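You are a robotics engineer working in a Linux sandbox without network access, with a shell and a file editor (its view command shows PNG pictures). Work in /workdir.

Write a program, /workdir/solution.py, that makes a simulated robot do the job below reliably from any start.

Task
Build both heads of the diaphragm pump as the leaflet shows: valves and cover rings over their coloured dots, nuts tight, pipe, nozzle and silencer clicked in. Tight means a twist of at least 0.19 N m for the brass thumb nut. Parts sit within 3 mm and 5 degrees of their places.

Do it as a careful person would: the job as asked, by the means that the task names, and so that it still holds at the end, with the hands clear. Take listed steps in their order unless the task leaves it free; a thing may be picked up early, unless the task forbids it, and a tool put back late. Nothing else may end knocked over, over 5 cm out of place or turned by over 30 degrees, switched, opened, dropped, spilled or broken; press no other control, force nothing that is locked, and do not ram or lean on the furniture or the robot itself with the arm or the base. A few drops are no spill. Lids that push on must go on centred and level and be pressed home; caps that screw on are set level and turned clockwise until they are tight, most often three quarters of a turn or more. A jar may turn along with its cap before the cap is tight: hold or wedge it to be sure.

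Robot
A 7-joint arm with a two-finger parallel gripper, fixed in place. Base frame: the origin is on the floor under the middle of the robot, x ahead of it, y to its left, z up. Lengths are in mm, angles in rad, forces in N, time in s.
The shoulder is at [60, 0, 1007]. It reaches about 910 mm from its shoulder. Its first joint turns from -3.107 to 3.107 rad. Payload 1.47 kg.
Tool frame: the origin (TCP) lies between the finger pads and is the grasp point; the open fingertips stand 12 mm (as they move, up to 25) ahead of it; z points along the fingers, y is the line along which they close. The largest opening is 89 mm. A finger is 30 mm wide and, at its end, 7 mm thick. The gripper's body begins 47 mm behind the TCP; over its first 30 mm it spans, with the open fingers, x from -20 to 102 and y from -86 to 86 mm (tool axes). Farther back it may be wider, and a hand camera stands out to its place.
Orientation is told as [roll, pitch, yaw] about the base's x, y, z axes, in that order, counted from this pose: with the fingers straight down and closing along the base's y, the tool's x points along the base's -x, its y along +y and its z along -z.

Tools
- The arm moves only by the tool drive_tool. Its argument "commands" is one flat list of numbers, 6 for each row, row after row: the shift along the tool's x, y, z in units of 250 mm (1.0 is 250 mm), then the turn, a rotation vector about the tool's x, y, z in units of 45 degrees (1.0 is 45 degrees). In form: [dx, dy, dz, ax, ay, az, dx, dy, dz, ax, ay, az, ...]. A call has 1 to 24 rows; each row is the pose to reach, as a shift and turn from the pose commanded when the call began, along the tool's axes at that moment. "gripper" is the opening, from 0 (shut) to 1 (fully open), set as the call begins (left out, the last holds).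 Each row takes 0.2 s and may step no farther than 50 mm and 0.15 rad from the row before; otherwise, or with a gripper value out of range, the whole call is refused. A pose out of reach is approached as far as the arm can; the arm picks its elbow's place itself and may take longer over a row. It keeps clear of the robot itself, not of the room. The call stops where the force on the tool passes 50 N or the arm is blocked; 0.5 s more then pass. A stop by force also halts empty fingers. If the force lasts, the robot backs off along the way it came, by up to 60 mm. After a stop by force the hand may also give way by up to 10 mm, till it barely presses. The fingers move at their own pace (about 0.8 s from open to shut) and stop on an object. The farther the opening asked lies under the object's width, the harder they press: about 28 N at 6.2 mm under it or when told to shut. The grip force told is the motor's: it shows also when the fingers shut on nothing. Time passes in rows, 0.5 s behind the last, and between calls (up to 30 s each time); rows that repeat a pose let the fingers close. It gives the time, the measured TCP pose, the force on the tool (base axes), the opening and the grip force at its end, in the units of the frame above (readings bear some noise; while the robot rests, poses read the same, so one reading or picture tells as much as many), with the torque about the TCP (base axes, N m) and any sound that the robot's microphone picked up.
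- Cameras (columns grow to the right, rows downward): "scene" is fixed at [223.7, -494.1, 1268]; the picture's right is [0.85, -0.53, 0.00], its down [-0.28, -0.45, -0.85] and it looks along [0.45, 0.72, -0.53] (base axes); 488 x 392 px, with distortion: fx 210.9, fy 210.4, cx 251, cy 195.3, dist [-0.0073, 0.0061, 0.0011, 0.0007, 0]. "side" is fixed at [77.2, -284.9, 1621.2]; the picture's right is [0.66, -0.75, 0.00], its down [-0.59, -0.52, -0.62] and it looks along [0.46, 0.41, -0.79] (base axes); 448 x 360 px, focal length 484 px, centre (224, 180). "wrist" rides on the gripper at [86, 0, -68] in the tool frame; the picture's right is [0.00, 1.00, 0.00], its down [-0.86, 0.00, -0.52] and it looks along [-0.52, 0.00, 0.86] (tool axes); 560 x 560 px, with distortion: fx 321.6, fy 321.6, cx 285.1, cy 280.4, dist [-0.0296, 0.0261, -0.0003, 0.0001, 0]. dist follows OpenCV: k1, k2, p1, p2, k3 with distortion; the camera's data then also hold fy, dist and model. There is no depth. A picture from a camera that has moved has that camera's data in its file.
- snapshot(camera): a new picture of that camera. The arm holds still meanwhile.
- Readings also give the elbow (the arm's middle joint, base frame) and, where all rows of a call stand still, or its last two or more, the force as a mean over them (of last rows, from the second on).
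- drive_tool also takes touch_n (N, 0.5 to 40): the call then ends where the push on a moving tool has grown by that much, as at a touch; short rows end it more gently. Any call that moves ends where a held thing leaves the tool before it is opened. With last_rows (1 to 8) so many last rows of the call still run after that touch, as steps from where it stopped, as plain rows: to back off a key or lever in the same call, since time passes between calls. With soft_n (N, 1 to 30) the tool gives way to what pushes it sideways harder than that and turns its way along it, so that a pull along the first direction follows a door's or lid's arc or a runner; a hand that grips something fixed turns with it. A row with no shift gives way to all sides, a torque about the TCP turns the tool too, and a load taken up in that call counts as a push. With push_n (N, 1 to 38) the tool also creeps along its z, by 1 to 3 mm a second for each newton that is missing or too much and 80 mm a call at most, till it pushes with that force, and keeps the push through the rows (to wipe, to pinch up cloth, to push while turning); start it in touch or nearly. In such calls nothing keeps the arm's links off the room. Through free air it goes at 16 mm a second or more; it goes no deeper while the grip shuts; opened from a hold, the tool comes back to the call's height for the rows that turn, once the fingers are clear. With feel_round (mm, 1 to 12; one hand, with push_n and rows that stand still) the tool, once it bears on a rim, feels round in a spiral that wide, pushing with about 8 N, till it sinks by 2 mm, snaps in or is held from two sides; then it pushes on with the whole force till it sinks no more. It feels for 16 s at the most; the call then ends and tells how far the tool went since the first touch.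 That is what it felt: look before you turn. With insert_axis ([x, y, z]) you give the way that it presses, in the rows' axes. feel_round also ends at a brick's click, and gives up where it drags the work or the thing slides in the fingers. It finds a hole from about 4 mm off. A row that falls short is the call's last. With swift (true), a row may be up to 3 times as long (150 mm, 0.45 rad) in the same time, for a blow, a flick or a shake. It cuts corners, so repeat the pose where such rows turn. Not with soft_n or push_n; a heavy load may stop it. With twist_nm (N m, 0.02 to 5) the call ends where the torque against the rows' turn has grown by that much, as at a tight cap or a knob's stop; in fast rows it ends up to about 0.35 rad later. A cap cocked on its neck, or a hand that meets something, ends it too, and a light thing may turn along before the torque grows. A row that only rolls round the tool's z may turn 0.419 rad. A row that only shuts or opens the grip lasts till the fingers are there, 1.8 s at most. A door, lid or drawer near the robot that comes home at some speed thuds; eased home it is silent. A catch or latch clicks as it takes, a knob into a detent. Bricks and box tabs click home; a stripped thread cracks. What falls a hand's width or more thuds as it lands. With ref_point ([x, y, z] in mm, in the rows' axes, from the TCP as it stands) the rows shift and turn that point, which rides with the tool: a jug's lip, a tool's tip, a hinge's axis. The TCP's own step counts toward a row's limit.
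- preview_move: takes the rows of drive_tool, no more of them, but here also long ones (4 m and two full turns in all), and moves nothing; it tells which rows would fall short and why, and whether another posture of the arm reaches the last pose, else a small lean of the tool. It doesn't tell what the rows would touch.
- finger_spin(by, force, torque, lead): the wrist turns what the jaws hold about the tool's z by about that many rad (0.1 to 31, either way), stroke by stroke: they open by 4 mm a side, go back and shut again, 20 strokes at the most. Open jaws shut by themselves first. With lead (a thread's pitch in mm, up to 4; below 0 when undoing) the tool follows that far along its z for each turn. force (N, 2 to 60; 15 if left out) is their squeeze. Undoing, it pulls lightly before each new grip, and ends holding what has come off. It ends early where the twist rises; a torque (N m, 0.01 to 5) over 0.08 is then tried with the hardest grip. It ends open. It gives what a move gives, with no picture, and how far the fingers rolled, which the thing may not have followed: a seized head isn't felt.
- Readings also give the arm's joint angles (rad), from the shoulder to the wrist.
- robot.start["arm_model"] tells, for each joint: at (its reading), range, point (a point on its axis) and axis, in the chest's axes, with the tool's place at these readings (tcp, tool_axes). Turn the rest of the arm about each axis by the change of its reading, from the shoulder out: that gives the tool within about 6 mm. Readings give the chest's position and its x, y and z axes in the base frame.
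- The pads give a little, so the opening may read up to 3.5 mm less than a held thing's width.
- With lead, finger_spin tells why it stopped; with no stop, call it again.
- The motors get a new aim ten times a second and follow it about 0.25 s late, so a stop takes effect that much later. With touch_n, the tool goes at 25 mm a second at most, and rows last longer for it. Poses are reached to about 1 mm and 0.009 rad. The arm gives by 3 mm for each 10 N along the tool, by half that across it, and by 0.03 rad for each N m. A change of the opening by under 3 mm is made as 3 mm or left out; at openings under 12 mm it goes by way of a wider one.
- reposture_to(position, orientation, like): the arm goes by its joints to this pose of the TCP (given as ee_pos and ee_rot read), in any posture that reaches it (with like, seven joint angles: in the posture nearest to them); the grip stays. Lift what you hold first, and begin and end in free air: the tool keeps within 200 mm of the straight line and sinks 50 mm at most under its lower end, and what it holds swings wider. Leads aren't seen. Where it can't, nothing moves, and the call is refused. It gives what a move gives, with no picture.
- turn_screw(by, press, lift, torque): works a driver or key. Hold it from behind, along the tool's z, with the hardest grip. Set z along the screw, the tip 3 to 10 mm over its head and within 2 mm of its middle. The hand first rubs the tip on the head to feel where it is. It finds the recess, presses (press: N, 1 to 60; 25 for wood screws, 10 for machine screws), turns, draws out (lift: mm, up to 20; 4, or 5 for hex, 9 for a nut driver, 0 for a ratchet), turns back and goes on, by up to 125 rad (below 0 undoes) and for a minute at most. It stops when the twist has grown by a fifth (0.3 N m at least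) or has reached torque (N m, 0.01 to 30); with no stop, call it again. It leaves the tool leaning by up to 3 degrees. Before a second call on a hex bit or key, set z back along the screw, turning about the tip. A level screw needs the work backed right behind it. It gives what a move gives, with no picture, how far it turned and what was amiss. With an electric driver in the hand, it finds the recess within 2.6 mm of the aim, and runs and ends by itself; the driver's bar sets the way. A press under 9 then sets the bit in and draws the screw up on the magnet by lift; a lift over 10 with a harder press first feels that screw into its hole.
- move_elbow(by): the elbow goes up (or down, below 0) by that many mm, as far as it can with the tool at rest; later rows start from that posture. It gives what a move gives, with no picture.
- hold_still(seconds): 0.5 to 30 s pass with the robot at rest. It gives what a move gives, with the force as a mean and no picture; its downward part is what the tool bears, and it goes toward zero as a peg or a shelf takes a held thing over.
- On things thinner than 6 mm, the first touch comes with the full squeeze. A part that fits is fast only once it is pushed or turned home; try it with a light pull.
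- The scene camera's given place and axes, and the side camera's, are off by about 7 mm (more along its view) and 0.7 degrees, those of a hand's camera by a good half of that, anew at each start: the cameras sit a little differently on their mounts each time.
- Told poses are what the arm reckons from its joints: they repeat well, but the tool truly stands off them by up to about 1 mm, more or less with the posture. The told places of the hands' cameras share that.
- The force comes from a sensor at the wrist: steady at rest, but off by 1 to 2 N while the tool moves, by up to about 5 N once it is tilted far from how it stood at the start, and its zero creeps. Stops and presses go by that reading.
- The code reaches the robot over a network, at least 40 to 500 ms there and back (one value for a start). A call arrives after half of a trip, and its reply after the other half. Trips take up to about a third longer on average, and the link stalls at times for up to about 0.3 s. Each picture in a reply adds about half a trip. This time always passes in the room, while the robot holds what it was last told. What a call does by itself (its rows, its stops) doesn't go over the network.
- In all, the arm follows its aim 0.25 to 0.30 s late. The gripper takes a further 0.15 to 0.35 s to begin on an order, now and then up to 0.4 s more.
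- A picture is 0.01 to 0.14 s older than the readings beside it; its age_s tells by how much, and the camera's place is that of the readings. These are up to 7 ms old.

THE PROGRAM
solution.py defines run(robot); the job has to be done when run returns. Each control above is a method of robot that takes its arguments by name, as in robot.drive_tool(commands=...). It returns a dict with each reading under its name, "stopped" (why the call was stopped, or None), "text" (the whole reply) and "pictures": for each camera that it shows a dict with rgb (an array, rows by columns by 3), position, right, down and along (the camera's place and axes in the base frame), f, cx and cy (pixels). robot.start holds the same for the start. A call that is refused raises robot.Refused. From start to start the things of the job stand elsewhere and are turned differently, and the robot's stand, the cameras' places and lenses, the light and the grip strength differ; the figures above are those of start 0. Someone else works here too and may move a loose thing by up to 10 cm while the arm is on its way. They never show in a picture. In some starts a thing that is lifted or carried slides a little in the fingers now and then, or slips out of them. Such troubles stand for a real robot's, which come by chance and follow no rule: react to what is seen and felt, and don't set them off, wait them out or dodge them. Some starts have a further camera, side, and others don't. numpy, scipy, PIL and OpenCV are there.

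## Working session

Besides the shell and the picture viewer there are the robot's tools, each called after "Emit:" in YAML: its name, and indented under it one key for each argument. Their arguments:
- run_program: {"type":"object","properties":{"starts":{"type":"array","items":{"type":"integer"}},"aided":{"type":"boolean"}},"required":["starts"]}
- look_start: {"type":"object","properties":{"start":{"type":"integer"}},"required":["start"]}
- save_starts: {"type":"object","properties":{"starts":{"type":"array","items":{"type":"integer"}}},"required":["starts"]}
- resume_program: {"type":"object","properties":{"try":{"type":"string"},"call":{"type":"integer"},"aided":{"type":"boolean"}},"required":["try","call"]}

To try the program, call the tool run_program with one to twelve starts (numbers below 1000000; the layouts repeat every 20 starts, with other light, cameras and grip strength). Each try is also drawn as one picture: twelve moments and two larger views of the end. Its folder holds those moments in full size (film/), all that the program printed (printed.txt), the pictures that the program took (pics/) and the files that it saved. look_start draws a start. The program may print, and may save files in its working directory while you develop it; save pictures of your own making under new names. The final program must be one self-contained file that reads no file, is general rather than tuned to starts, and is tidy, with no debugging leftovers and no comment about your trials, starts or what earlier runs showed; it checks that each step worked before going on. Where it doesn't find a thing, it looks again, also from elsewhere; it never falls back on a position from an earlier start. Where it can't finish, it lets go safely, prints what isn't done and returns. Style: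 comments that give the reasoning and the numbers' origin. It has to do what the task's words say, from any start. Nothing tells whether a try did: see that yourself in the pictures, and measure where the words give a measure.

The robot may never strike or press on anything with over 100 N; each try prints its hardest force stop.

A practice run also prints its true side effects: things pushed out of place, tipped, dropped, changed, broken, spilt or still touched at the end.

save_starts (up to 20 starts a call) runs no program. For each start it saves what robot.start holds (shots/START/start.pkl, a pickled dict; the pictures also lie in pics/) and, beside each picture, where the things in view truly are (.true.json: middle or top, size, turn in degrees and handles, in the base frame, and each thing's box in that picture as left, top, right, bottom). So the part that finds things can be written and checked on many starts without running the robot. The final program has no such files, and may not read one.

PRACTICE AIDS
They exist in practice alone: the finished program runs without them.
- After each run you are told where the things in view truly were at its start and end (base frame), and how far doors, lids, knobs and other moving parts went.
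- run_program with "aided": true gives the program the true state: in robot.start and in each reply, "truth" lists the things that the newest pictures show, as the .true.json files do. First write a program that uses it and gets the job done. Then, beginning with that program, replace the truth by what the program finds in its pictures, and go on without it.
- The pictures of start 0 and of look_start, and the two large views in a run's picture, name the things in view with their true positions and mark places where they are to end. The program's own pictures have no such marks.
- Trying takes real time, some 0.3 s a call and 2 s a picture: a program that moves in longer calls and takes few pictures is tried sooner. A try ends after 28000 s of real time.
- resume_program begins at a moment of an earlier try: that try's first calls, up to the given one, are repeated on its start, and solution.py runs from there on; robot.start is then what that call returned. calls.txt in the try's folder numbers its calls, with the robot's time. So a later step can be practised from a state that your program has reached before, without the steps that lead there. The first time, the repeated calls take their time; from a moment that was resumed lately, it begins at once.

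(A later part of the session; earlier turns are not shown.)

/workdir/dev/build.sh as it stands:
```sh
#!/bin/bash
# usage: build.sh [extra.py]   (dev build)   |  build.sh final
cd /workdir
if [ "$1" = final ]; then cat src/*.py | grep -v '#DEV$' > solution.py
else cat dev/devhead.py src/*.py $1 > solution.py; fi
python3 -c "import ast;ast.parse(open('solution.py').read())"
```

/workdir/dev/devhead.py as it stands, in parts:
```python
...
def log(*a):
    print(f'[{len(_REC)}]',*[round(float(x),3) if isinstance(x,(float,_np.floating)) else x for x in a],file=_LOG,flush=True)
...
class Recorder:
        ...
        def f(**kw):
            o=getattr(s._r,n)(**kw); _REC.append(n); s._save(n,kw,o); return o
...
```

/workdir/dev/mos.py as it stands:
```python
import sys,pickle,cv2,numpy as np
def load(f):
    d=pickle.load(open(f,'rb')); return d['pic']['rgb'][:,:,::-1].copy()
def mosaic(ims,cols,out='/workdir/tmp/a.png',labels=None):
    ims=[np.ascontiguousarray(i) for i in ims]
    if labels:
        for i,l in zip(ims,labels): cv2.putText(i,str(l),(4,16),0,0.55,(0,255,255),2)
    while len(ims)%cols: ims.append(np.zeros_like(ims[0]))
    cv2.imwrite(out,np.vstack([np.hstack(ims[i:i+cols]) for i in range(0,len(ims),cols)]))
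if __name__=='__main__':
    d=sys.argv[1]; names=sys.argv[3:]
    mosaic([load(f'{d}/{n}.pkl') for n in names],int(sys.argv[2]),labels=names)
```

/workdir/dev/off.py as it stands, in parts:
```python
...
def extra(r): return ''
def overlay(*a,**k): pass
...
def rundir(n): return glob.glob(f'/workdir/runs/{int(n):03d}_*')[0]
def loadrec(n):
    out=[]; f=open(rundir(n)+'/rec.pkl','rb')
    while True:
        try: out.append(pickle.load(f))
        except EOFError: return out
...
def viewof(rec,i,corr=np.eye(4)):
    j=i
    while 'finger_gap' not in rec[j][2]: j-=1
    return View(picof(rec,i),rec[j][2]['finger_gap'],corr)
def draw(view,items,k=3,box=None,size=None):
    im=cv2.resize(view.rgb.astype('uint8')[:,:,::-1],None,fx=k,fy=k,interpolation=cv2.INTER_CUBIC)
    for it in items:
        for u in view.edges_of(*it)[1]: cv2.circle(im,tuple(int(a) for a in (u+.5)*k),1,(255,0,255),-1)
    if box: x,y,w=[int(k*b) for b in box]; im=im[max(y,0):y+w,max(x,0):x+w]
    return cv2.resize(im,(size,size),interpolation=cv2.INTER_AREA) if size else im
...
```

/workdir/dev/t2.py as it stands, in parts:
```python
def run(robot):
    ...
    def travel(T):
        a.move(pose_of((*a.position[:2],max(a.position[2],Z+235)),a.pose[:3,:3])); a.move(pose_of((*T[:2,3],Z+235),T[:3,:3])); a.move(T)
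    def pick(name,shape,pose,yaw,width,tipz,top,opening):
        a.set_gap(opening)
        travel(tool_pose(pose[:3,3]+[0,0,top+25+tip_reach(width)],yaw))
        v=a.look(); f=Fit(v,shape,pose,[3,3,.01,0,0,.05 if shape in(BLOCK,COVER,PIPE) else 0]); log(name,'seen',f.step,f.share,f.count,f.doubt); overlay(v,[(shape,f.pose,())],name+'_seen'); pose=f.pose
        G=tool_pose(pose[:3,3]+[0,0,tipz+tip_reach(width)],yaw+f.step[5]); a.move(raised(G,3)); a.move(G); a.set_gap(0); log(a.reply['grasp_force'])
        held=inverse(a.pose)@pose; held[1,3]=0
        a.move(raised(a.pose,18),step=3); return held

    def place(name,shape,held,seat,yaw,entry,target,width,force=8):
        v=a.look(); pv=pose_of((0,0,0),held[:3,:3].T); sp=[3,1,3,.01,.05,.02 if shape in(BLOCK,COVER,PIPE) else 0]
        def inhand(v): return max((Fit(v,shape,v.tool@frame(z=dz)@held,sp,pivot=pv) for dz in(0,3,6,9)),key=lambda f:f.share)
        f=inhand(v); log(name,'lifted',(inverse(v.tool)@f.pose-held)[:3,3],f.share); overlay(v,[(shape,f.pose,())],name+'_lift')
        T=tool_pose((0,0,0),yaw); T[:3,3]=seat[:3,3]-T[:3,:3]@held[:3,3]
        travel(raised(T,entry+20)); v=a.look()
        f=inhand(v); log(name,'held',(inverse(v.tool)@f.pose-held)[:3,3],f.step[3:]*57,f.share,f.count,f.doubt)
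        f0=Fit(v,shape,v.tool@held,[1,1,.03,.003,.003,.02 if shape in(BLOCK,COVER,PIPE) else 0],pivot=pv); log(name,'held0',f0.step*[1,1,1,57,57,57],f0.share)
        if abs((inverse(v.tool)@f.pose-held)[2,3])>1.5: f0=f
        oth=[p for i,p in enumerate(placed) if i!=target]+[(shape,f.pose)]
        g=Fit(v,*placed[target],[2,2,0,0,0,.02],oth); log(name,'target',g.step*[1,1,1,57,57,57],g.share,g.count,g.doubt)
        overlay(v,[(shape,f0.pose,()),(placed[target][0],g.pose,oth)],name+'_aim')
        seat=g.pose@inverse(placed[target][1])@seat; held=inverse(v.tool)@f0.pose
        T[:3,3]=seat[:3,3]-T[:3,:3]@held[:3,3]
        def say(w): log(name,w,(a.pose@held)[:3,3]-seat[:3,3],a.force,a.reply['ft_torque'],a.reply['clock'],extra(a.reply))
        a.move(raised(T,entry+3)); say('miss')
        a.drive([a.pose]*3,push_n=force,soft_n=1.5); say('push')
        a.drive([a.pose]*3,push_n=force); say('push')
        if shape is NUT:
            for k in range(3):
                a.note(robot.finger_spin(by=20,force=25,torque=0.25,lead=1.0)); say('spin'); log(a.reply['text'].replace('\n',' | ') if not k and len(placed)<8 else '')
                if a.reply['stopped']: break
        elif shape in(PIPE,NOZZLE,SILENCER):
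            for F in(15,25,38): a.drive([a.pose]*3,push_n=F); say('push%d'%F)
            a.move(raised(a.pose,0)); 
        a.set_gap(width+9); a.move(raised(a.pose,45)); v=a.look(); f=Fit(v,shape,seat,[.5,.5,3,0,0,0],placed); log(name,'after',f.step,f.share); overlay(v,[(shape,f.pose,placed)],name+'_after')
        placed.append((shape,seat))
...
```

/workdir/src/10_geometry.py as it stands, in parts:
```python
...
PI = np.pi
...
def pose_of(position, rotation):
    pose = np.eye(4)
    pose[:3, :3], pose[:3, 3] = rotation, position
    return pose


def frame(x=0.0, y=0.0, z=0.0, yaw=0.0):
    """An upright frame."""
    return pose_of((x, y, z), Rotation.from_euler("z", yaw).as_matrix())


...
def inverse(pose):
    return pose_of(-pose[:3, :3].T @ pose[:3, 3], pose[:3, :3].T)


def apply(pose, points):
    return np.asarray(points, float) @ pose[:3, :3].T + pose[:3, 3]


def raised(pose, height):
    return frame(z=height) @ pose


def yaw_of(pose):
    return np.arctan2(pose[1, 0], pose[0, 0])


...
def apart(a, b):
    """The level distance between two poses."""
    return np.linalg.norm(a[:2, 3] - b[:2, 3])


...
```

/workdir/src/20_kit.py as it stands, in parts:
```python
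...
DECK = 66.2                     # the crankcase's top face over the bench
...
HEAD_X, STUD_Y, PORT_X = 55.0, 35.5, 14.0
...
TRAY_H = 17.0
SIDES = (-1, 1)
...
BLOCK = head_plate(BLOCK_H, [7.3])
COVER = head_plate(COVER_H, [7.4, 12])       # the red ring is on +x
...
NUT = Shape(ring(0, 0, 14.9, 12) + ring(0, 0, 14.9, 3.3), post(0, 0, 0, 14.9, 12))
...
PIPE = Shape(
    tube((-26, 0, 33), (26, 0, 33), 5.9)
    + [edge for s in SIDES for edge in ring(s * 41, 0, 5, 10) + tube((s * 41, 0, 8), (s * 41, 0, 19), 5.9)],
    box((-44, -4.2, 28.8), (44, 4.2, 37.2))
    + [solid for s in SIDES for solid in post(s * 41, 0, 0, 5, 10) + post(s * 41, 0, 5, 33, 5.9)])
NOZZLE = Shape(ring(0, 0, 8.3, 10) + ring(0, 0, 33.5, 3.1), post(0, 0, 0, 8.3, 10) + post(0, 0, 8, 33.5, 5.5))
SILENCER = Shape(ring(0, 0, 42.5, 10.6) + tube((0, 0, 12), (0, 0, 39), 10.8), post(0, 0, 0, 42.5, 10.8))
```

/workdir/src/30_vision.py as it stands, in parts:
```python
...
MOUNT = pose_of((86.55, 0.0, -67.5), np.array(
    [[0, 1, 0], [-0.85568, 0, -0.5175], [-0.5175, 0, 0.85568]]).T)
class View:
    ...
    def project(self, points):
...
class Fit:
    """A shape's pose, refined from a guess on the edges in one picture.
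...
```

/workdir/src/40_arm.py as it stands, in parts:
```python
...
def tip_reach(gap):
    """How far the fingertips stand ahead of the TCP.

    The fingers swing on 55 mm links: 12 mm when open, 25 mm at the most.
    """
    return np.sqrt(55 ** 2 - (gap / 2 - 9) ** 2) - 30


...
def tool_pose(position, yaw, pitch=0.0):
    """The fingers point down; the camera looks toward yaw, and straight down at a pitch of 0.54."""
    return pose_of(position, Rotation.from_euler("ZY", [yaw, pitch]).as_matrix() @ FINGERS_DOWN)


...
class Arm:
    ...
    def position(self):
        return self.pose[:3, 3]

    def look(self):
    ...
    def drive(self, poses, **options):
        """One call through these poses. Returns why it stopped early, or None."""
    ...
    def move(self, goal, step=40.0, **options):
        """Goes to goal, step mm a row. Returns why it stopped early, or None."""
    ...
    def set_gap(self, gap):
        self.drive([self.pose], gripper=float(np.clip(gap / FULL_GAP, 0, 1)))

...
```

View /workdir/tmp/a.png

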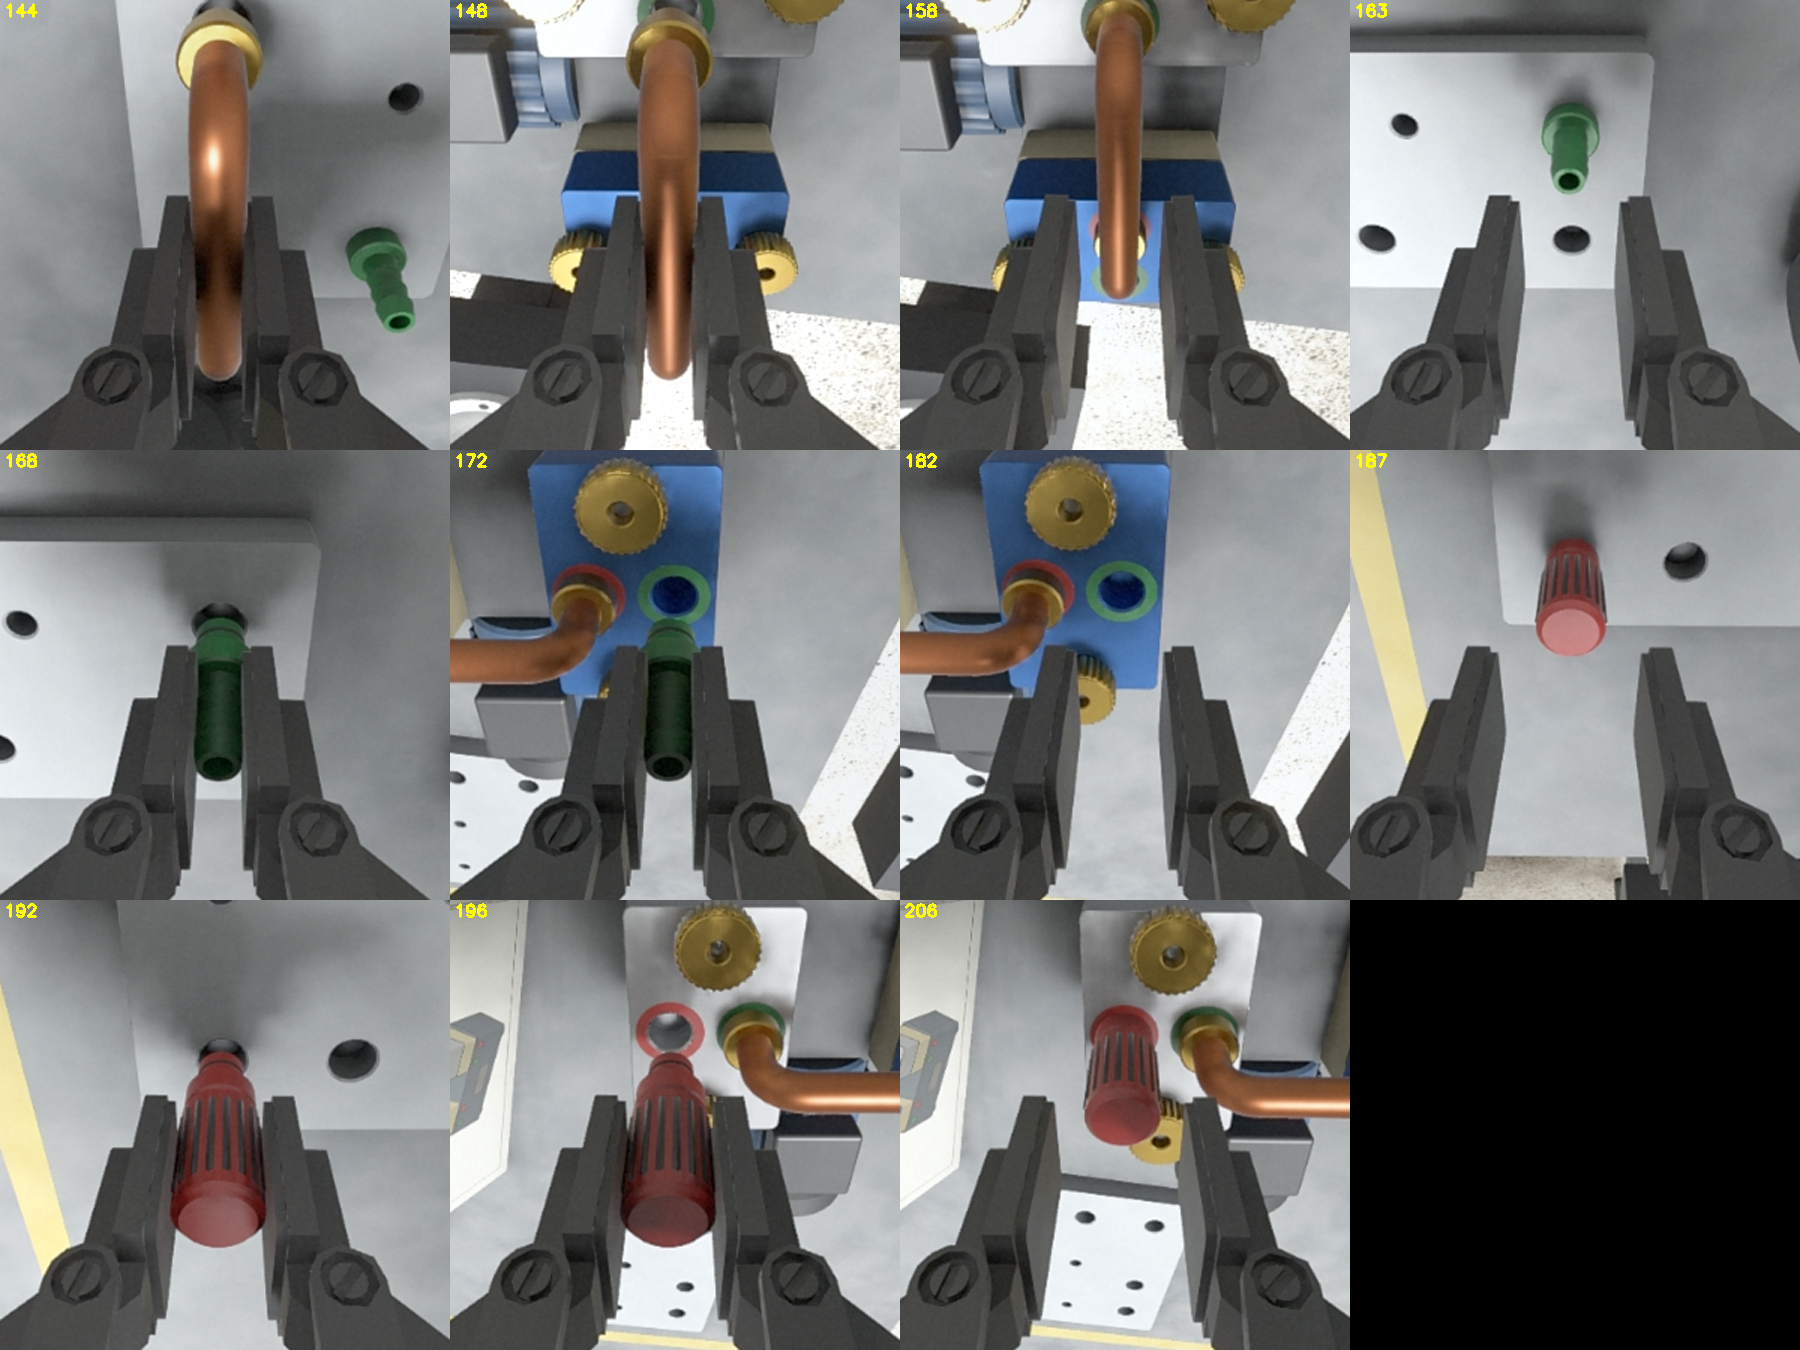

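```bash
cd /workdir; python3 - <<'E'
s=open('dev/t2.py').read()
head=s[:s.index('    def place')]
body='''
    def place(name,shape,held,seat,yaw,entry,target,width,presses):
        pv=pose_of((0,0,0),held[:3,:3].T)
        T=tool_pose((0,0,0),yaw); T[:3,3]=seat[:3,3]-T[:3,:3]@held[:3,3]
        travel(raised(T,entry+15)); v=a.look()
        f0=Fit(v,shape,v.tool@held,[1,1,.03,.003,.003,.02 if shape in(BLOCK,COVER,PIPE) else 0],pivot=pv); log(name,'held0',f0.step*[1,1,1,57,57,57],f0.share)
        oth=[p for i,p in enumerate(placed) if i!=target]+[(shape,f0.pose)]
        g=Fit(v,*placed[target],[2,2,0,0,0,.02],oth); log(name,'target',g.step*[1,1,1,57,57,57],g.share,g.count,g.doubt)
        seat=g.pose@inverse(placed[target][1])@seat; held=inverse(v.tool)@f0.pose
        T[:3,3]=seat[:3,3]-T[:3,:3]@held[:3,3]
        def say(w): log(name,w,(a.pose@held)[:3,3]-seat[:3,3],a.force,a.reply['ft_torque'],a.reply['clock'],extra(a.reply))
        a.move(raised(T,entry+3)); say('miss'); a.look()
        a.move(raised(T,entry-5),step=.7,touch_n=4); say('touch')
        a.drive([a.pose]*3,push_n=8,feel_round=2.5); say('felt'); a.look()
        for F in(12,16,20): a.drive([a.pose]*4,push_n=F); say('push%d'%F)
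        a.move(raised(a.pose,0)); say('relax'); a.look()
        a.set_gap(width+9); a.move(raised(a.pose,55)); v=a.look(); f=Fit(v,shape,seat,[.5,.5,3,0,0,0],placed); log(name,'after',f.step,f.share); overlay(v,[(shape,f.pose,placed)],name+'_after')
        a.set_gap(0)
        for x,top,pyaw in presses:
            P=tool_pose(apply(seat,(x,0,top+tip_reach(0))),pyaw); a.move(raised(P,30)); a.move(raised(P,12)); a.move(raised(P,-4),step=1,touch_n=4)
            def say(w): log(name,w,a.position-P[:3,3],a.force,a.reply['ft_torque'],a.reply['clock'],extra(a.reply))
            say('ptouch')
            for F in(10,16,22,28,33,38): a.drive([a.pose]*4,push_n=F); say('press%d'%F)
            a.move(raised(P,30))
        a.set_gap(width+9); a.move(raised(T,55)); v=a.look(); f=Fit(v,shape,seat,[.5,.5,3,0,0,0],placed); log(name,'after',f.step,f.share); overlay(v,[(shape,f.pose,placed)],name+'_after')
        a.move(T); a.set_gap(0); a.move(raised(T,0)); say('grip')
        for d in (1,2,3): a.move(raised(T,d)); say('pull')
        a.move(T); a.set_gap(width+9); a.move(raised(T,55))
        placed.append((shape,seat))
    cy=yaw_of(case)
    placed+=[(BLOCK,case@frame(s*HEAD_X,0,DECK)) for s in SIDES]+[(COVER,case@frame(s*HEAD_X,0,DECK+24)) for s in SIDES]
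    placed+=[(NUT,case@frame(s*HEAD_X,t*STUD_Y,DECK+52)) for s in SIDES for t in SIDES]
    Zc=DECK+52
    h=pick('pipe',PIPE,tray@frame(21,-27,TRAY_H),-PI/2,12,22,39,26)
    place('pipe',PIPE,h,case@frame(0,0,Zc,PI),cy+PI,13,4,12,[(-28,38.9,cy+PI),(28,38.9,cy+PI)])
    h=pick('noz',NOZZLE,tray@frame(62,28,TRAY_H),PI,11,10,34,24)
    place('noz',NOZZLE,h,case@frame(-69,0,Zc),cy+PI,13,3,11,[(0,33.5,cy+PI/2)])
    h=pick('sil',SILENCER,tray@frame(-62,-27,TRAY_H),PI,22,20,43,34)
    place('sil',SILENCER,h,case@frame(69,0,Zc),cy+PI,13,4,22,[(0,42.5,cy+PI/2)])
    for yaw in (cy+PI/2,cy+PI/2+.5):
      for x in (-55,55):
        T=tool_pose((0,0,0),yaw,-.5); c=T@MOUNT; T[:3,3]=apply(case,(x,0,135))-c[:3,2]*190-c[:3,3]+[0,0,10]
        a.move(raised(a.pose,40)); a.move(raised(T,40)); a.move(T); a.look()
'''
open('dev/t5.py','w').write(head+body[:body.index("    for yaw in (cy+PI/2,cy")])
E
dev/build.sh dev/t5.py; sed -n 130,138p runs/008_start1/calls.txt | cut -c1-120
```

```text
130 247.1 s drive_tool
131 248.4 s drive_tool
132 248.5 s snapshot
133 250.1 s drive_tool
134 251.4 s drive_tool
135 255.0 s drive_tool
136 256.7 s drive_tool
137 256.9 s snapshot
138 258.1 s drive_tool
```

```bash
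cd /workdir; sed -i "s/case@frame(-69,0,Zc),cy+PI,13/case@frame(-69,0,Zc),cy,13/; s/\[(0,33.5,cy+PI\/2)\]/[(0,33.5,cy)]/; s/\[(0,42.5,cy+PI\/2)\]/[(0,42.5,cy+PI)]/" dev/t5.py; dev/build.sh dev/t5.py; grep -n -B1 -A6 finger_spin runs/008_start1/calls.txt | tail -9
```

```text
300:300 1021.9 s finger_spin
301:301 1085.9 s finger_spin
302:302 1120.8 s finger_spin
303-303 1122.2 s drive_tool
304-304 1123.5 s drive_tool
305-305 1123.7 s snapshot
306-306 1125.0 s drive_tool
307-307 1126.3 s drive_tool
308-308 1130.0 s drive_tool
```

Emit:
resume_program:
  try: "runs/008_start1"
  call: 305

```text
start 1: the program ran to its end; ended at 1361 s after 158 calls; force stops 0; side effects: none; picture: runs/012_start1/film.png
truly, at the start (base frame, mm): pump crankcase middle [461.0, -58.0, 784.0], turned 10.0 degrees; black diaphragm middle [528.0, 257.0, 736.0], turned -90.0 degrees; cream valve block middle [323.0, -260.0, 732.0], turned 5.0 degrees; green check valve middle [405.0, 187.0, 730.0], turned -120.0 degrees; red check valve middle [351.0, 87.0, 730.0], turned -10.0 degrees; blue head cover middle [492.0, -326.0, 734.0], turned -111.0 degrees; black diaphragm middle [528.0, 193.0, 736.0], turned -90.0 degrees; cream valve block middle [304.0, -88.0, 732.0], turned 178.0 degrees; green check valve middle [337.0, 188.0, 730.0], turned 90.0 degrees; red check valve middle [287.0, -8.0, 730.0], turned -11.0 degrees; silver head cover middle [477.0, -224.0, 734.0], turned -97.0 degrees; brass thumb nut middle [654.0, 244.0, 727.0], turned 161.0 degrees; brass thumb nut middle [608.0, 150.0, 727.0], turned -106.0 degrees; brass thumb nut middle [401.0, 251.0, 727.0], turned -159.0 degrees; brass thumb nut middle [297.0, 168.0, 727.0], turned -117.0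 degrees; copper bridge pipe middle [473.0, 174.0, 751.0], turned -90.0 degrees
truly, at the end (base frame, mm): pump crankcase middle [461.0, -58.0, 784.0], turned 10.0 degrees; cream valve block middle [416.0, -117.0, 798.0], turned 10.0 degrees; green check valve middle [402.0, -119.0, 811.0], turned 135.0 degrees; red check valve middle [430.0, -115.0, 811.0], turned -114.0 degrees; blue head cover middle [416.0, -117.0, 824.0], turned 10.0 degrees; cream valve block middle [524.0, -98.0, 798.0], turned -171.0 degrees; green check valve middle [510.0, -101.0, 811.0], turned -2.0 degrees; silver head cover middle [524.0, -99.0, 824.0], turned 10.0 degrees; brass thumb nut middle [530.0, -133.0, 845.0], turned 167.0 degrees; brass thumb nut middle [410.0, -82.0, 845.0], turned -96.0 degrees; brass thumb nut middle [422.0, -152.0, 845.0], turned 98.0 degrees; brass thumb nut middle [518.0, -63.0, 845.0], turned 128.0 degrees; copper bridge pipe middle [470.0, -108.0, 852.0], turned -170.0 degrees; green inlet nozzle middle [403.0, -118.0, 856.0], turned 100.0 degrees; red exhaust silencer middle [538.0, -96.0, 854.0], turned -81.0 degrees; diaphragm pump leaflet middle [711.0, -107.0, 853.0], turned -94.0 degrees
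```

```bash
cd /workdir; grep -E "\] (pipe|noz|sil) " runs/012_start1/log.txt | cut -c1-230
```

```text
[6] pipe seen [ 1.63  0.01  0.   -0.   -0.    0.  ] 0.786 163 [0.13 0.06 0.01 0.   0.   0.  ]
[14] pipe held0 [ 0.28 -0.17 -0.   -0.   -0.   -0.21] 0.701
[14] pipe target [ 0.08 -0.39 -0.    0.   -0.    0.26] 0.908 211 [0.04 0.05 0.   0.   0.   0.  ]
[15] pipe miss [-0.03 -0.28 16.31] [-1.  -0.8 -1.5] [0.13, -0.16, 0.03] 1145.1 
[17] pipe touch [-0.31  0.03 11.38] [-1.4 -0.7  0. ] [0.16, -0.08, 0.01] 1148.2 stopped in row 11: TOUCH
[18] pipe felt [-0.83 -0.18  1.17] [-1.1 -0.8 -0.3] [0.13, -0.15, 0.04] 1151.4 the tool went since the first touch: [-0.9, 0.2, -10.3] | stopped in row 3: it sank and bears again, or is held from two sides
[20] pipe push12 [-0.62 -0.35  1.05] [-6.9  0.7 11.8] [0.18, 0.04, 0.03] 1153.1 
[21] pipe push16 [-0.56 -0.36  0.95] [-8.5  1.1 15.4] [0.2, 0.13, 0.0] 1154.6 
[22] pipe push20 [-0.52 -0.35  0.95] [-10.6   1.6  19.2] [0.2, 0.14, 0.0] 1156.1 
[23] pipe relax [-0.52 -0.35  0.95] [-10.6   1.6  19.4] [0.2, 0.12, -0.02] 1157.2 
[27] pipe after [ 0.    0.28  2.62  0.    0.   -0.  ] 0.836
[31] pipe ptouch [ 0.51 -0.39  0.54] [-1.1 -1.3  0.7] [0.19, -0.1, 0.04] 1168.5 stopped in row 16: TOUCH
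[32] pipe press10 [ 1.31 -0.39 -0.36] [-3.7 -0.5 10. ] [0.13, 0.03, 0.04] 1170.0 
[33] pipe press16 [ 1.71 -0.39 -0.66] [-7.6  0.  17.6] [0.18, 0.17, 0.04] 1171.5 
[34] pipe press22 [ 1.71 -0.49 -0.76] [-10.4   0.7  23.4] [0.17, 0.3, 0.04] 1173.0 
[35] pipe press28 [ 1.71 -0.49 -0.86] [-13.1   1.4  29.1] [0.18, 0.39, 0.06] 1174.5 
[36] pipe press33 [ 1.71 -0.49 -0.86] [-15.    1.8  32.7] [0.21, 0.45, 0.02] 1175.9 
[37] pipe press38 [ 1.61 -0.79 -0.96] [-17.6   2.4  38.3] [0.23, 0.57, 0.03] 1177.4 
[41] pipe ptouch [ 0.54  0.03 -0.16] [-1.1 -1.1 -0.2] [0.15, -0.17, 0.03] 1184.4 stopped in row 14: TOUCH
[42] pipe press10 [ 0.84 -0.07 -0.86] [-5.3 -0.4 11. ] [0.2, -0.17, 0.05] 1185.9 
[43] pipe press16 [ 0.84 -0.07 -0.96] [-8.4  0.3 16.9] [0.23, -0.14, 0.06] 1187.3 
[44] pipe press22 [ 0.84 -0.17 -1.06] [-11.5   1.   22.9] [0.29, -0.1, 0.05] 1188.8 
[45] pipe press28 [ 0.44 -0.47 -2.06] [-14.2   2.   27.3] [0.25, -0.06, 0.07] 1190.3 heard: snap
[46] pipe press33 [ 0.44 -0.47 -2.16] [-15.7   2.4  31.3] [0.27, -0.04, 0.08] 1191.8 
[47] pipe press38 [ 0.44 -0.57 -2.16] [-20.7   3.8  37.9] [0.36, 0.05, 0.09] 1193.3 
[51] pipe after [-0.04 -0.06  2.52  0.    0.   -0.  ] 0.807
[54] pipe grip [ 28.63   4.86 -15.75] [-0.8 -1.7 -0.7] [0.13, -0.12, 0.03] 1201.3 
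[55] pipe pull [ 28.63   4.76 -15.75] [ 3.7 -1.2 -3.8] [0.08, -0.03, 0.0] 1202.3 
[56] pipe pull [ 28.63   4.76 -15.75] [  6.7  -1.8 -10.1] [0.14, -0.2, -0.01] 1203.4 
[57] pipe pull [ 28.53   4.86 -15.75] [ 12.6  -3.7 -17.2] [0.15, -0.17, -0.01] 1204.5 
[65] noz seen [-0.11  0.09 -0.   -0.    0.   -0.  ] 0.969 64 [0.09 0.11 0.01 0.   0.   0.  ]
[73] noz held0 [-0.28 -0.18 -0.   -0.   -0.02 -0.  ] 0.942
[73] noz target [-0.32 -0.25  0.    0.    0.   -0.  ] 0.866 129 [0.08 0.1  0.   0.   0.   0.  ]
[74] noz miss [ 0.11 -0.24 15.8 ] [-0.8 -0.8 -1. ] [0.12, -0.13, 0.04] 1231.5 
[76] noz touch [ 0.46 -0.23 10.52] [-1.3 -0.8  0.7] [0.13, -0.17, 0.03] 1234.8 stopped in row 12: TOUCH
[77] noz felt [ 0.64 -0.34  9.54] [-0.9 -0.7  1.2] [0.19, -0.16, 0.04] 1246.1 the tool went since the first touch: [-0.9, -0.5, 0.1] | stopped in row 3: it sank and bears again, or is held from two sides
[79] noz push12 [ 0.6  -0.35  8.07] [-5.4  0.7 11.4] [0.26, 0.01, 0.05] 1247.9 
[80] noz push16 [ 0.42 -0.29  4.96] [-7.5  1.7 15.9] [0.27, 0.08, 0.03] 1249.3 
[81] noz push20 [ 0.62 -0.39  4.46] [-9.   1.8 19. ] [0.36, 0.15, 0.05] 1250.8 
[82] noz relax [ 0.62 -0.39  4.46] [-9.1  2.2 19.2] [0.31, 0.13, 0.04] 1251.9 
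[86] noz after [-0.12  0.01 -0.43  0.    0.   -0.  ] 0.373
[90] noz ptouch [ 0.44 -0.45  6.39] [-1.4 -1.   0.2] [0.18, -0.14, 0.03] 1261.8 stopped in row 10: TOUCH
[91] noz press10 [ 2.14 -0.15  6.29] [-2.2 -0.5 11.2] [0.18, -0.07, 0.03] 1263.3 
[92] noz press16 [ 2.84 -0.55  5.99] [-2.2 -0.5 15.7] [0.2, -0.06, 0.03] 1264.8 
[93] noz press22 [ 3.84 -1.05  5.39] [-4.9 -1.  21.3] [0.21, 0.03, 0.05] 1266.3 
[94] noz press28 [ 4.34 -1.15  5.19] [-6.5 -0.9 28.8] [0.21, 0.09, 0.08] 1267.8 
[95] noz press33 [ 5.04 -1.75  4.79] [-6.8 -1.  32.1] [0.21, 0.14, 0.09] 1269.3 
[96] noz press38 [ 5.54 -2.65  4.49] [-8.3 -1.5 37.6] [0.22, 0.23, 0.14] 1270.8 
[100] noz after [ 0.07  0.49 -0.12 -0.   -0.    0.  ] 0.361
[103] noz grip [ -0.68  -0.72 -22.6 ] [-1.4 -3.7 -0.5] [0.06, -0.2, 0.03] 1278.1 
[104] noz pull [ -0.68  -0.42 -22.2 ] [ 0.9 -4.6 -0.8] [0.02, -0.22, 0.01] 1279.2 
[105] noz pull [ -1.18  -0.12 -21.6 ] [ 0.6 -6.6 -2.3] [-0.08, -0.25, 0.02] 1280.3 
[106] noz pull [ -0.78  -0.62 -20.5 ] [-0.1 -7.  -5.3] [-0.07, -0.16, 0.03] 1281.4 
[114] sil seen [-0.13 -0.01 -0.    0.    0.   -0.  ] 0.965 85 [0.07 0.13 0.01 0.   0.   0.  ]
[122] sil held0 [-0.15  0.01  0.   -0.01 -0.01  0.  ] 0.725
[122] sil target [-0.08 -0.59 -0.    0.   -0.    0.57] 0.881 126 [0.08 0.1  0.   0.   0.   0.  ]
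[123] sil miss [ 0.11  0.6  16.39] [-1.2 -0.9 -0.8] [0.13, -0.18, 0.03] 1308.6 
[125] sil touch [-0.58 -0.33  8.31] [-1.2 -0.7 -0.8] [0.1, -0.18, 0.03] 1312.2 
[126] sil felt [-0.93 -0.31  1.43] [-0.8 -0.9  1.1] [0.11, -0.11, 0.04] 1320.6 the tool went since the first touch: [-2.6, 0.5, 0.3] | stopped in row 3: it sank and bears again, or is held from two sides
[128] sil push12 [-0.43 -0.29  0.93] [-5.7  0.  11.9] [0.21, 0.1, 0.03] 1322.3 
[129] sil push16 [ 0.71 -0.08  0.83] [-6.8  0.6 15. ] [0.2, 0.14, 0.03] 1323.8 
[130] sil push20 [ 0.99 -0.05  0.74] [-9.1  0.3 20. ] [0.21, 0.18, 0.04] 1325.3 
[131] sil relax [ 1.01 -0.14  0.74] [-9.2  0.3 20.1] [0.21, 0.14, 0.04] 1326.4 
[135] sil after [-0.24 -0.22  0.12  0.   -0.   -0.  ] 0.938
[139] sil ptouch [ 0.99 -0.18  3.63] [-1.5 -0.7  0.1] [0.1, -0.18, 0.03] 1337.2 stopped in row 13: TOUCH
[140] sil press10 [ 1.49 -0.08  3.53] [-4.3 -0.4 10.8] [0.1, 0.0, 0.03] 1338.7 
[141] sil press16 [2.49 0.02 3.73] [-5.8 -0.3 16.8] [0.17, 0.11, 0.03] 1340.2 
[142] sil press22 [ 3.29 -0.78  3.23] [-5.8  0.1 22.5] [0.18, 0.18, 0.03] 1341.6 
[143] sil press28 [ 1.99 -0.28  2.43] [-12.2   0.7  29. ] [0.19, 0.35, 0.06] 1343.1 heard: snap
[144] sil press33 [ 2.09 -0.28  2.43] [-14.4   1.1  34. ] [0.19, 0.49, 0.06] 1344.6 
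[145] sil press38 [ 2.29 -0.28  2.43] [-16.8   1.8  39.1] [0.18, 0.6, 0.06] 1346.1 
[149] sil after [-0.3  -0.36 -1.05  0.   -0.   -0.  ] 0.934
[152] sil grip [ -0.05  -0.43 -21.39] [-1.7 -3.4 -0.7] [0.03, -0.27, -0.01] 1353.7 
[153] sil pull [  0.05  -0.33 -21.39] [-2.5 -4.8 -0.5] [0.26, -0.25, 0.05] 1354.7 
[154] sil pull [ -0.05  -0.23 -21.39] [-1.3 -5.2 -1.8] [0.25, -0.04, 0.06] 1355.8 
[155] sil pull [ -0.05  -0.23 -21.39] [ 0.8 -7.  -6.9] [0.26, -0.15, 0.05] 1356.9 
```

```bash
cd /workdir; python3 - <<'E'
import sys; sys.path.insert(0,'dev')
from off import *
rec=loadrec(12); idx=[i for i,r in enumerate(rec) if r[0]=='snapshot' and i>66]; print(idx)
ims=[]; idx=[i for i in idx if i in(73,75,78,83,86,100,127,149)]
for i in idx:
    v=viewof(rec,i); g=(np.clip(v.rgb/255,0,1)**0.6*255).astype('uint8')[230:430,185:385,::-1]; ims.append(cv2.resize(g,(400,400),interpolation=cv2.INTER_CUBIC))
mosaic(ims,4,labels=idx)
E
```

```text
[73, 75, 78, 83, 86, 100, 114, 122, 124, 127, 132, 135, 149]
```

View /workdir/tmp/a.png

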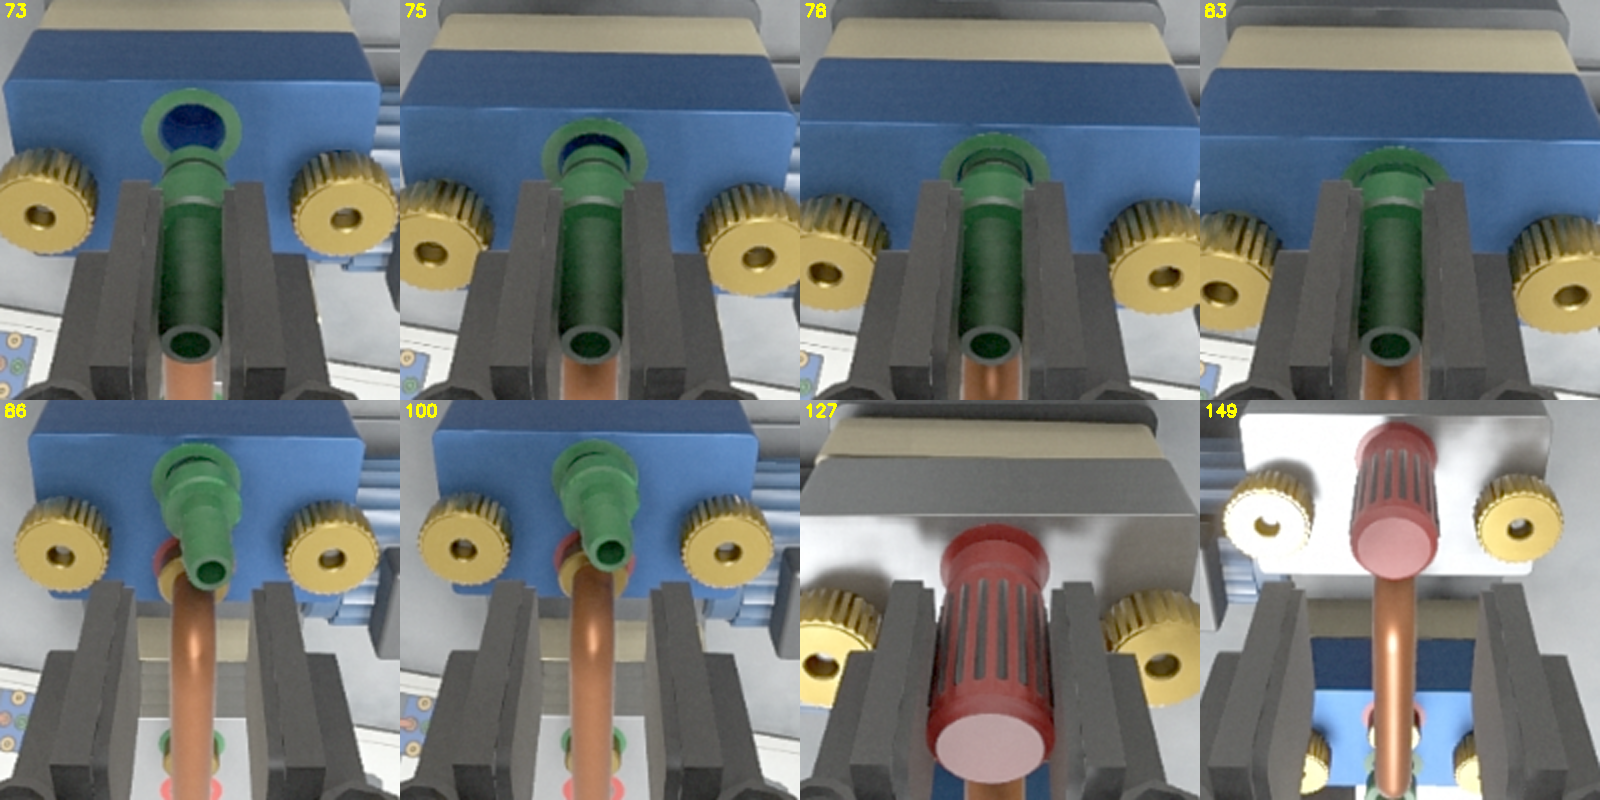

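```bash
cd /workdir; python3 - <<'E'
s=open('dev/t2.py').read()
head=s[:s.index('    def place')]
body='''
    def trial(name,shape,held,seat,yaw,target):
        pv=pose_of((0,0,0),held[:3,:3].T); entry=13
        T=tool_pose((0,0,0),yaw); T[:3,3]=seat[:3,3]-T[:3,:3]@held[:3,3]
        a.move(raised(a.pose,max(0,T[2,3]+45-a.position[2]))) if apart(a.pose,T)<200 else travel(raised(T,45))
        a.move(raised(T,45)); a.move(raised(T,entry+15)); v=a.look()
        f0=Fit(v,shape,v.tool@held,[1,1,.03,.003,.003,0],pivot=pv)
        oth=[p for i,p in enumerate(placed) if i!=target]+[(shape,f0.pose)]
        g=Fit(v,*placed[target],[2,2,0,0,0,.02],oth); log(name,'fits',f0.step[:3],f0.share,g.step*[1,1,1,57,57,57],g.share)
        seat=g.pose@inverse(placed[target][1])@seat; held=inverse(v.tool)@f0.pose
        T[:3,3]=seat[:3,3]-T[:3,:3]@held[:3,3]
        a.move(raised(T,entry+1.5)); a.drive([a.pose]*2); zero=a.force.copy()
        def say(w): log(name,w,(a.pose@held)[:3,3]-seat[:3,3],a.force-zero,extra(a.reply))
        say('miss')
        for k in range(16):
            f=a.force-zero
            a.drive([frame(*(0.15*f[:2]),-np.clip((12-f[2])*.15,-1,1.5))@a.pose]*2); say('g')
            if ((a.pose@held)[2,3]-seat[2,3])<1.8: break
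        a.look()
        a.move(raised(T,25),step=3)
    cy=yaw_of(case)
    placed+=[(BLOCK,case@frame(s*HEAD_X,0,DECK)) for s in SIDES]+[(COVER,case@frame(s*HEAD_X,0,DECK+24)) for s in SIDES]
    placed+=[(NUT,case@frame(s*HEAD_X,t*STUD_Y,DECK+52)) for s in SIDES for t in SIDES]
    Zc=DECK+52
    for x in(-69,69):
        T=tool_pose((0,0,0),cy+PI,.54); c=T@MOUNT; T[:3,3]=apply(case,(x,0,Zc))-c[:3,2]*150-c[:3,3]
        travel(T); a.look()
    h=pick('noz',NOZZLE,tray@frame(62,28,TRAY_H),PI,11,10,34,24)
    trial('noz+69',NOZZLE,h,case@frame(69,0,Zc),cy+PI,4)
    trial('noz-41',NOZZLE,h,case@frame(-41,0,Zc),cy+PI,3)
    trial('noz-69',NOZZLE,h,case@frame(-69,0,Zc),cy+PI,3)
'''
open('dev/t6.py','w').write(head+body)
E
dev/build.sh dev/t6.py
```

```text
(no output)
```

Emit:
resume_program:
  try: "runs/008_start1"
  call: 305

```text
start 1: the program ran to its end; ended at 1216 s after 81 calls; force stops 0; side effects: dp nozzle is still touched; picture: runs/013_start1/film.png
truly, at the start (base frame, mm): pump crankcase middle [461.0, -58.0, 784.0], turned 10.0 degrees; black diaphragm middle [528.0, 257.0, 736.0], turned -90.0 degrees; cream valve block middle [323.0, -260.0, 732.0], turned 5.0 degrees; green check valve middle [405.0, 187.0, 730.0], turned -120.0 degrees; red check valve middle [351.0, 87.0, 730.0], turned -10.0 degrees; blue head cover middle [492.0, -326.0, 734.0], turned -111.0 degrees; black diaphragm middle [528.0, 193.0, 736.0], turned -90.0 degrees; cream valve block middle [304.0, -88.0, 732.0], turned 178.0 degrees; green check valve middle [337.0, 188.0, 730.0], turned 90.0 degrees; red check valve middle [287.0, -8.0, 730.0], turned -11.0 degrees; silver head cover middle [477.0, -224.0, 734.0], turned -97.0 degrees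; brass thumb nut middle [654.0, 244.0, 727.0], turned 161.0 degrees; brass thumb nut middle [608.0, 150.0, 727.0], turned -106.0 degrees; brass thumb nut middle [401.0, 251.0, 727.0], turned -159.0 degrees; brass thumb nut middle [297.0, 168.0, 727.0], turned -117.0 degrees; copper bridge pipe middle [473.0, 174.0, 751.0], turned -90.0 degrees
truly, at the end (base frame, mm): pump crankcase middle [461.0, -58.0, 784.0], turned 10.0 degrees; cream valve block middle [416.0, -117.0, 798.0], turned 10.0 degrees; blue head cover middle [416.0, -117.0, 824.0], turned 10.0 degrees; cream valve block middle [524.0, -98.0, 798.0], turned -171.0 degrees; silver head cover middle [524.0, -99.0, 824.0], turned 10.0 degrees; brass thumb nut middle [530.0, -133.0, 845.0], turned 167.0 degrees; brass thumb nut middle [410.0, -82.0, 845.0], turned -96.0 degrees; brass thumb nut middle [422.0, -152.0, 845.0], turned 98.0 degrees; brass thumb nut middle [518.0, -63.0, 845.0], turned 128.0 degrees; copper bridge pipe middle [473.0, 174.0, 751.0], turned -90.0 degrees; green inlet nozzle middle [400.0, -119.0, 867.0], turned -81.0 degrees; red exhaust silencer middle [473.0, 257.0, 752.0], turned -90.0 degrees; diaphragm pump leaflet middle [711.0, -107.0, 853.0], turned -94.0 degrees; grey parts holder middle [500.0, 195.0, 728.0], turned -90.0 degrees
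```

```bash
cd /workdir; grep -E "\] (pipe|noz|sil)" runs/013_start1/log.txt | cut -c1-150
```

```text
[14] noz seen [ 0.14  0.19  0.   -0.    0.   -0.  ] 0.922 64 [0.09 0.11 0.01 0.   0.   0.  ]
[24] noz+69 fits [-0.34  0.03  0.  ] 0.959 [ 0.   -1.03  0.    0.    0.    0.76] 0.878
[26] noz+69 miss [-0.04  0.37 14.21] [0. 0. 0.] 
[27] noz+69 g [-0.14  0.47 13.01] [ 0.2  0.  -0.2] 
[28] noz+69 g [-0.04  0.37 11.21] [ 0.2  0.  -0.2] 
[29] noz+69 g [-0.17  0.57 10.11] [ 0.3 -0.2 -0.6] 
[30] noz+69 g [-0.24  0.57  8.71] [ 0.2  0.1 -0.2] 
[31] noz+69 g [-0.24  0.47  6.61] [ 0.3 -0.2 -0.3] 
[32] noz+69 g [-0.24  0.57  5.71] [ 0.1  0.1 -0.2] 
[33] noz+69 g [-0.67  0.47  3.61] [-0.1 -0.2  0. ] 
[34] noz+69 g [-0.44  0.17  2.61] [ 0.  -0.3  0. ] 
[35] noz+69 g [-0.27  0.47  0.31] [-0.1  0.1  0.1] 
[41] noz-41 fits [-0.32  0.01 -0.  ] 0.881 [ 0.23 -0.55  0.    0.   -0.    0.02] 0.754
[43] noz-41 miss [ 0.06  0.06 14.43] [0. 0. 0.] 
[44] noz-41 g [-0.14  0.06 13.43] [-0.1  0.  -0.1] 
[45] noz-41 g [-0.04  0.16 11.33] [-0.2  0.2  0. ] 
[46] noz-41 g [ 0.06  0.16 11.03] [-1.1  0.   2.7] 
[47] noz-41 g [ 0.06  0.06 11.03] [-2.1  0.4  4.7] 
[48] noz-41 g [ 0.06  0.06 11.03] [-3.2  0.5  6.8] 
[49] noz-41 g [ 0.11  0.15 11.03] [-2.1  0.2  7.9] 
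[50] noz-41 g [ 0.01  0.15 11.03] [-2.9  0.2 10.3] 
[51] noz-41 g [ 0.01  0.05 10.93] [-3.  0. 10.] 
[52] noz-41 g [-1.16 -0.14  6.13] [2.5 0.2 0.1] 
[53] noz-41 g [-1.06 -0.16  3.63] [ 1.1 -0.3 -0.2] 
[54] noz-41 g [-1.14  0.06  2.83] [ 0.3 -0.2  0.2] 
[55] noz-41 g [-1.04  0.06  0.83] [ 0.3 -0.3  0. ] 
[61] noz-69 fits [-0.45  0.02 -0.  ] 0.918 [-0.15 -0.5   0.    0.    0.    0.15] 0.757
[63] noz-69 miss [-0.12 -0.36 14.52] [0. 0. 0.] 
[64] noz-69 g [-0.12 -0.36 12.32] [0.2 0.2 0.1] 
[65] noz-69 g [ 0.18 -0.36 11.32] [0.1 0.  0. ] 
[66] noz-69 g [-0.35 -0.07 11.22] [-1.9  0.8  3. ] 
[67] noz-69 g [-0.35 -0.17 10.12] [-1.9  1.   3.7] 
[68] noz-69 g [-0.32 -0.16  9.62] [-2.6  1.   5.8] 
[69] noz-69 g [-0.52 -0.16  9.52] [-2.9  1.1  6.9] 
[70] noz-69 g [-0.63 -0.12  9.22] [-2.1  0.6  7.5] 
[71] noz-69 g [-0.63 -0.12  9.22] [-2.1  0.5  8.1] 
[72] noz-69 g [-0.63 -0.02  9.02] [-2.8  0.8  9.2] 
[73] noz-69 g [-0.59  0.07  9.02] [-1.7 -0.1  9.1] 
[74] noz-69 g [-0.59  0.07  8.92] [-1.6  0.2  9.1] 
[75] noz-69 g [-0.59  0.07  8.72] [-2.3  0.3 10.8] 
[76] noz-69 g [-0.59  0.07  8.72] [-2.1  0.3 10.7] 
[77] noz-69 g [-0.71  0.    8.73] [0.  1.1 9.7] 
[78] noz-69 g [-0.71  0.    8.73] [-0.1  0.9  9.9] 
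[79] noz-69 g [-0.77  0.02  8.63] [-0.3 -0.4  9.8] 
```

```bash
cd /workdir; python3 - <<'E'
import sys; sys.path.insert(0,'dev')
from off import *
rec=loadrec(13); idx=[i for i,r in enumerate(rec) if r[0]=='snapshot']; print(idx)
corr,case=pickle.load(open(rundir(7)+'/cal.pkl','rb')); case=frame(*case[:3,3],yaw_of(case))
ims=[]
for i in idx:
    v=viewof(rec,i,corr); r=rec[i-1][2]
    print(i,'offset',v.tool[:3,3]-r['ee_pos'],r['contact_force'])
    if i in (5,9,24,41,61,80):
        for s in SIDES:
            p=case@frame(s*55,0,DECK+24)
            oth=[(NUT,case@frame(a*HEAD_X,t*STUD_Y,DECK+52)) for a in SIDES for t in SIDES]
            f=Fit(v,COVER,p,[2,2,2,0,0,.02],oth); g=Fit(v,COVER,p,[2,2,0,0,0,.02],oth); print('    ',s,f.step*D,round(f.share,2),f.count,g.step[:2],round(g.share,2))
            if i in(5,9,61) and s==(1 if i==9 else -1):
                u=v.project(apply(p,(0,0,28))); ims.append(draw(v,[(COVER,g.pose,oth)],4,(u[0]-110,u[1]-110,220),600))
mosaic(ims,3)
E
```

```text
[1, 5, 9, 14, 24, 36, 41, 56, 61, 80]
1 offset [1.27 0.59 0.87] [-1.0, -0.9, -0.4]
5 offset [0.98 0.78 1.38] [-0.4, -1.6, -0.7]
     -1 [-0.08 -0.22 -0.06 -0.   -0.   -0.18] 0.74 266 [-0.08 -0.22] 0.74
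     1 [ 0.31 -0.28  0.4   0.   -0.    0.19] 0.87 149 [ 0.56 -0.28] 0.84
9 offset [0.82 0.53 0.91] [-0.3, -1.7, -0.1]
     -1 [ 0.01 -0.46  0.69 -0.    0.   -0.12] 0.74 121 [-0.47 -0.44] 0.73
     1 [-0.27 -0.39 -0.12  0.   -0.    0.34] 0.79 246 [-0.27 -0.39] 0.78
14 offset [1.35 0.37 1.  ] [-0.7, -0.7, -0.2]
24 offset [1.34 0.46 1.09] [-0.7, -0.7, -0.5]
     -1 [ 0.58 -1.    0.72 -0.    0.    0.37] 0.91 173 [-0.53 -0.95] 0.93
     1 [ 0.15 -1.    0.33  0.    0.    0.71] 0.64 197 [-0.03 -1.  ] 0.62
36 offset [1.22 0.55 1.12] [-1.1, -0.9, -0.3]
41 offset [1.43 0.35 1.09] [-0.5, -0.9, -0.5]
     -1 [ 0.29 -0.6   0.09  0.   -0.    0.1 ] 0.56 199 [ 0.24 -0.59] 0.56
     1 [ 0.5  -0.56 -0.11  0.   -0.    0.2 ] 0.94 168 [ 0.5  -0.56] 0.94
56 offset [1.15 0.47 0.95] [-0.4, -1.4, -0.7]
61 offset [1.12 0.34 1.09] [-0.9, -1.0, -0.8]
     -1 [-0.02 -0.48  0.28  0.   -0.    0.18] 0.72 251 [-0.15 -0.49] 0.73
     1 [ 0.26 -0.48 -0.1   0.    0.    0.24] 0.99 77 [ 0.26 -0.49] 0.99
80 offset [1.09 0.6  0.78] [-1.2, -1.7, 9.2]
     -1 [-0.32 -0.35 -0.27  0.    0.   -0.11] 0.73 222 [-0.2  -0.25] 0.73
     1 [ 0.17 -0.32 -0.49  0.    0.    0.23] 0.95 60 [ 0.12 -0.32] 0.92
```

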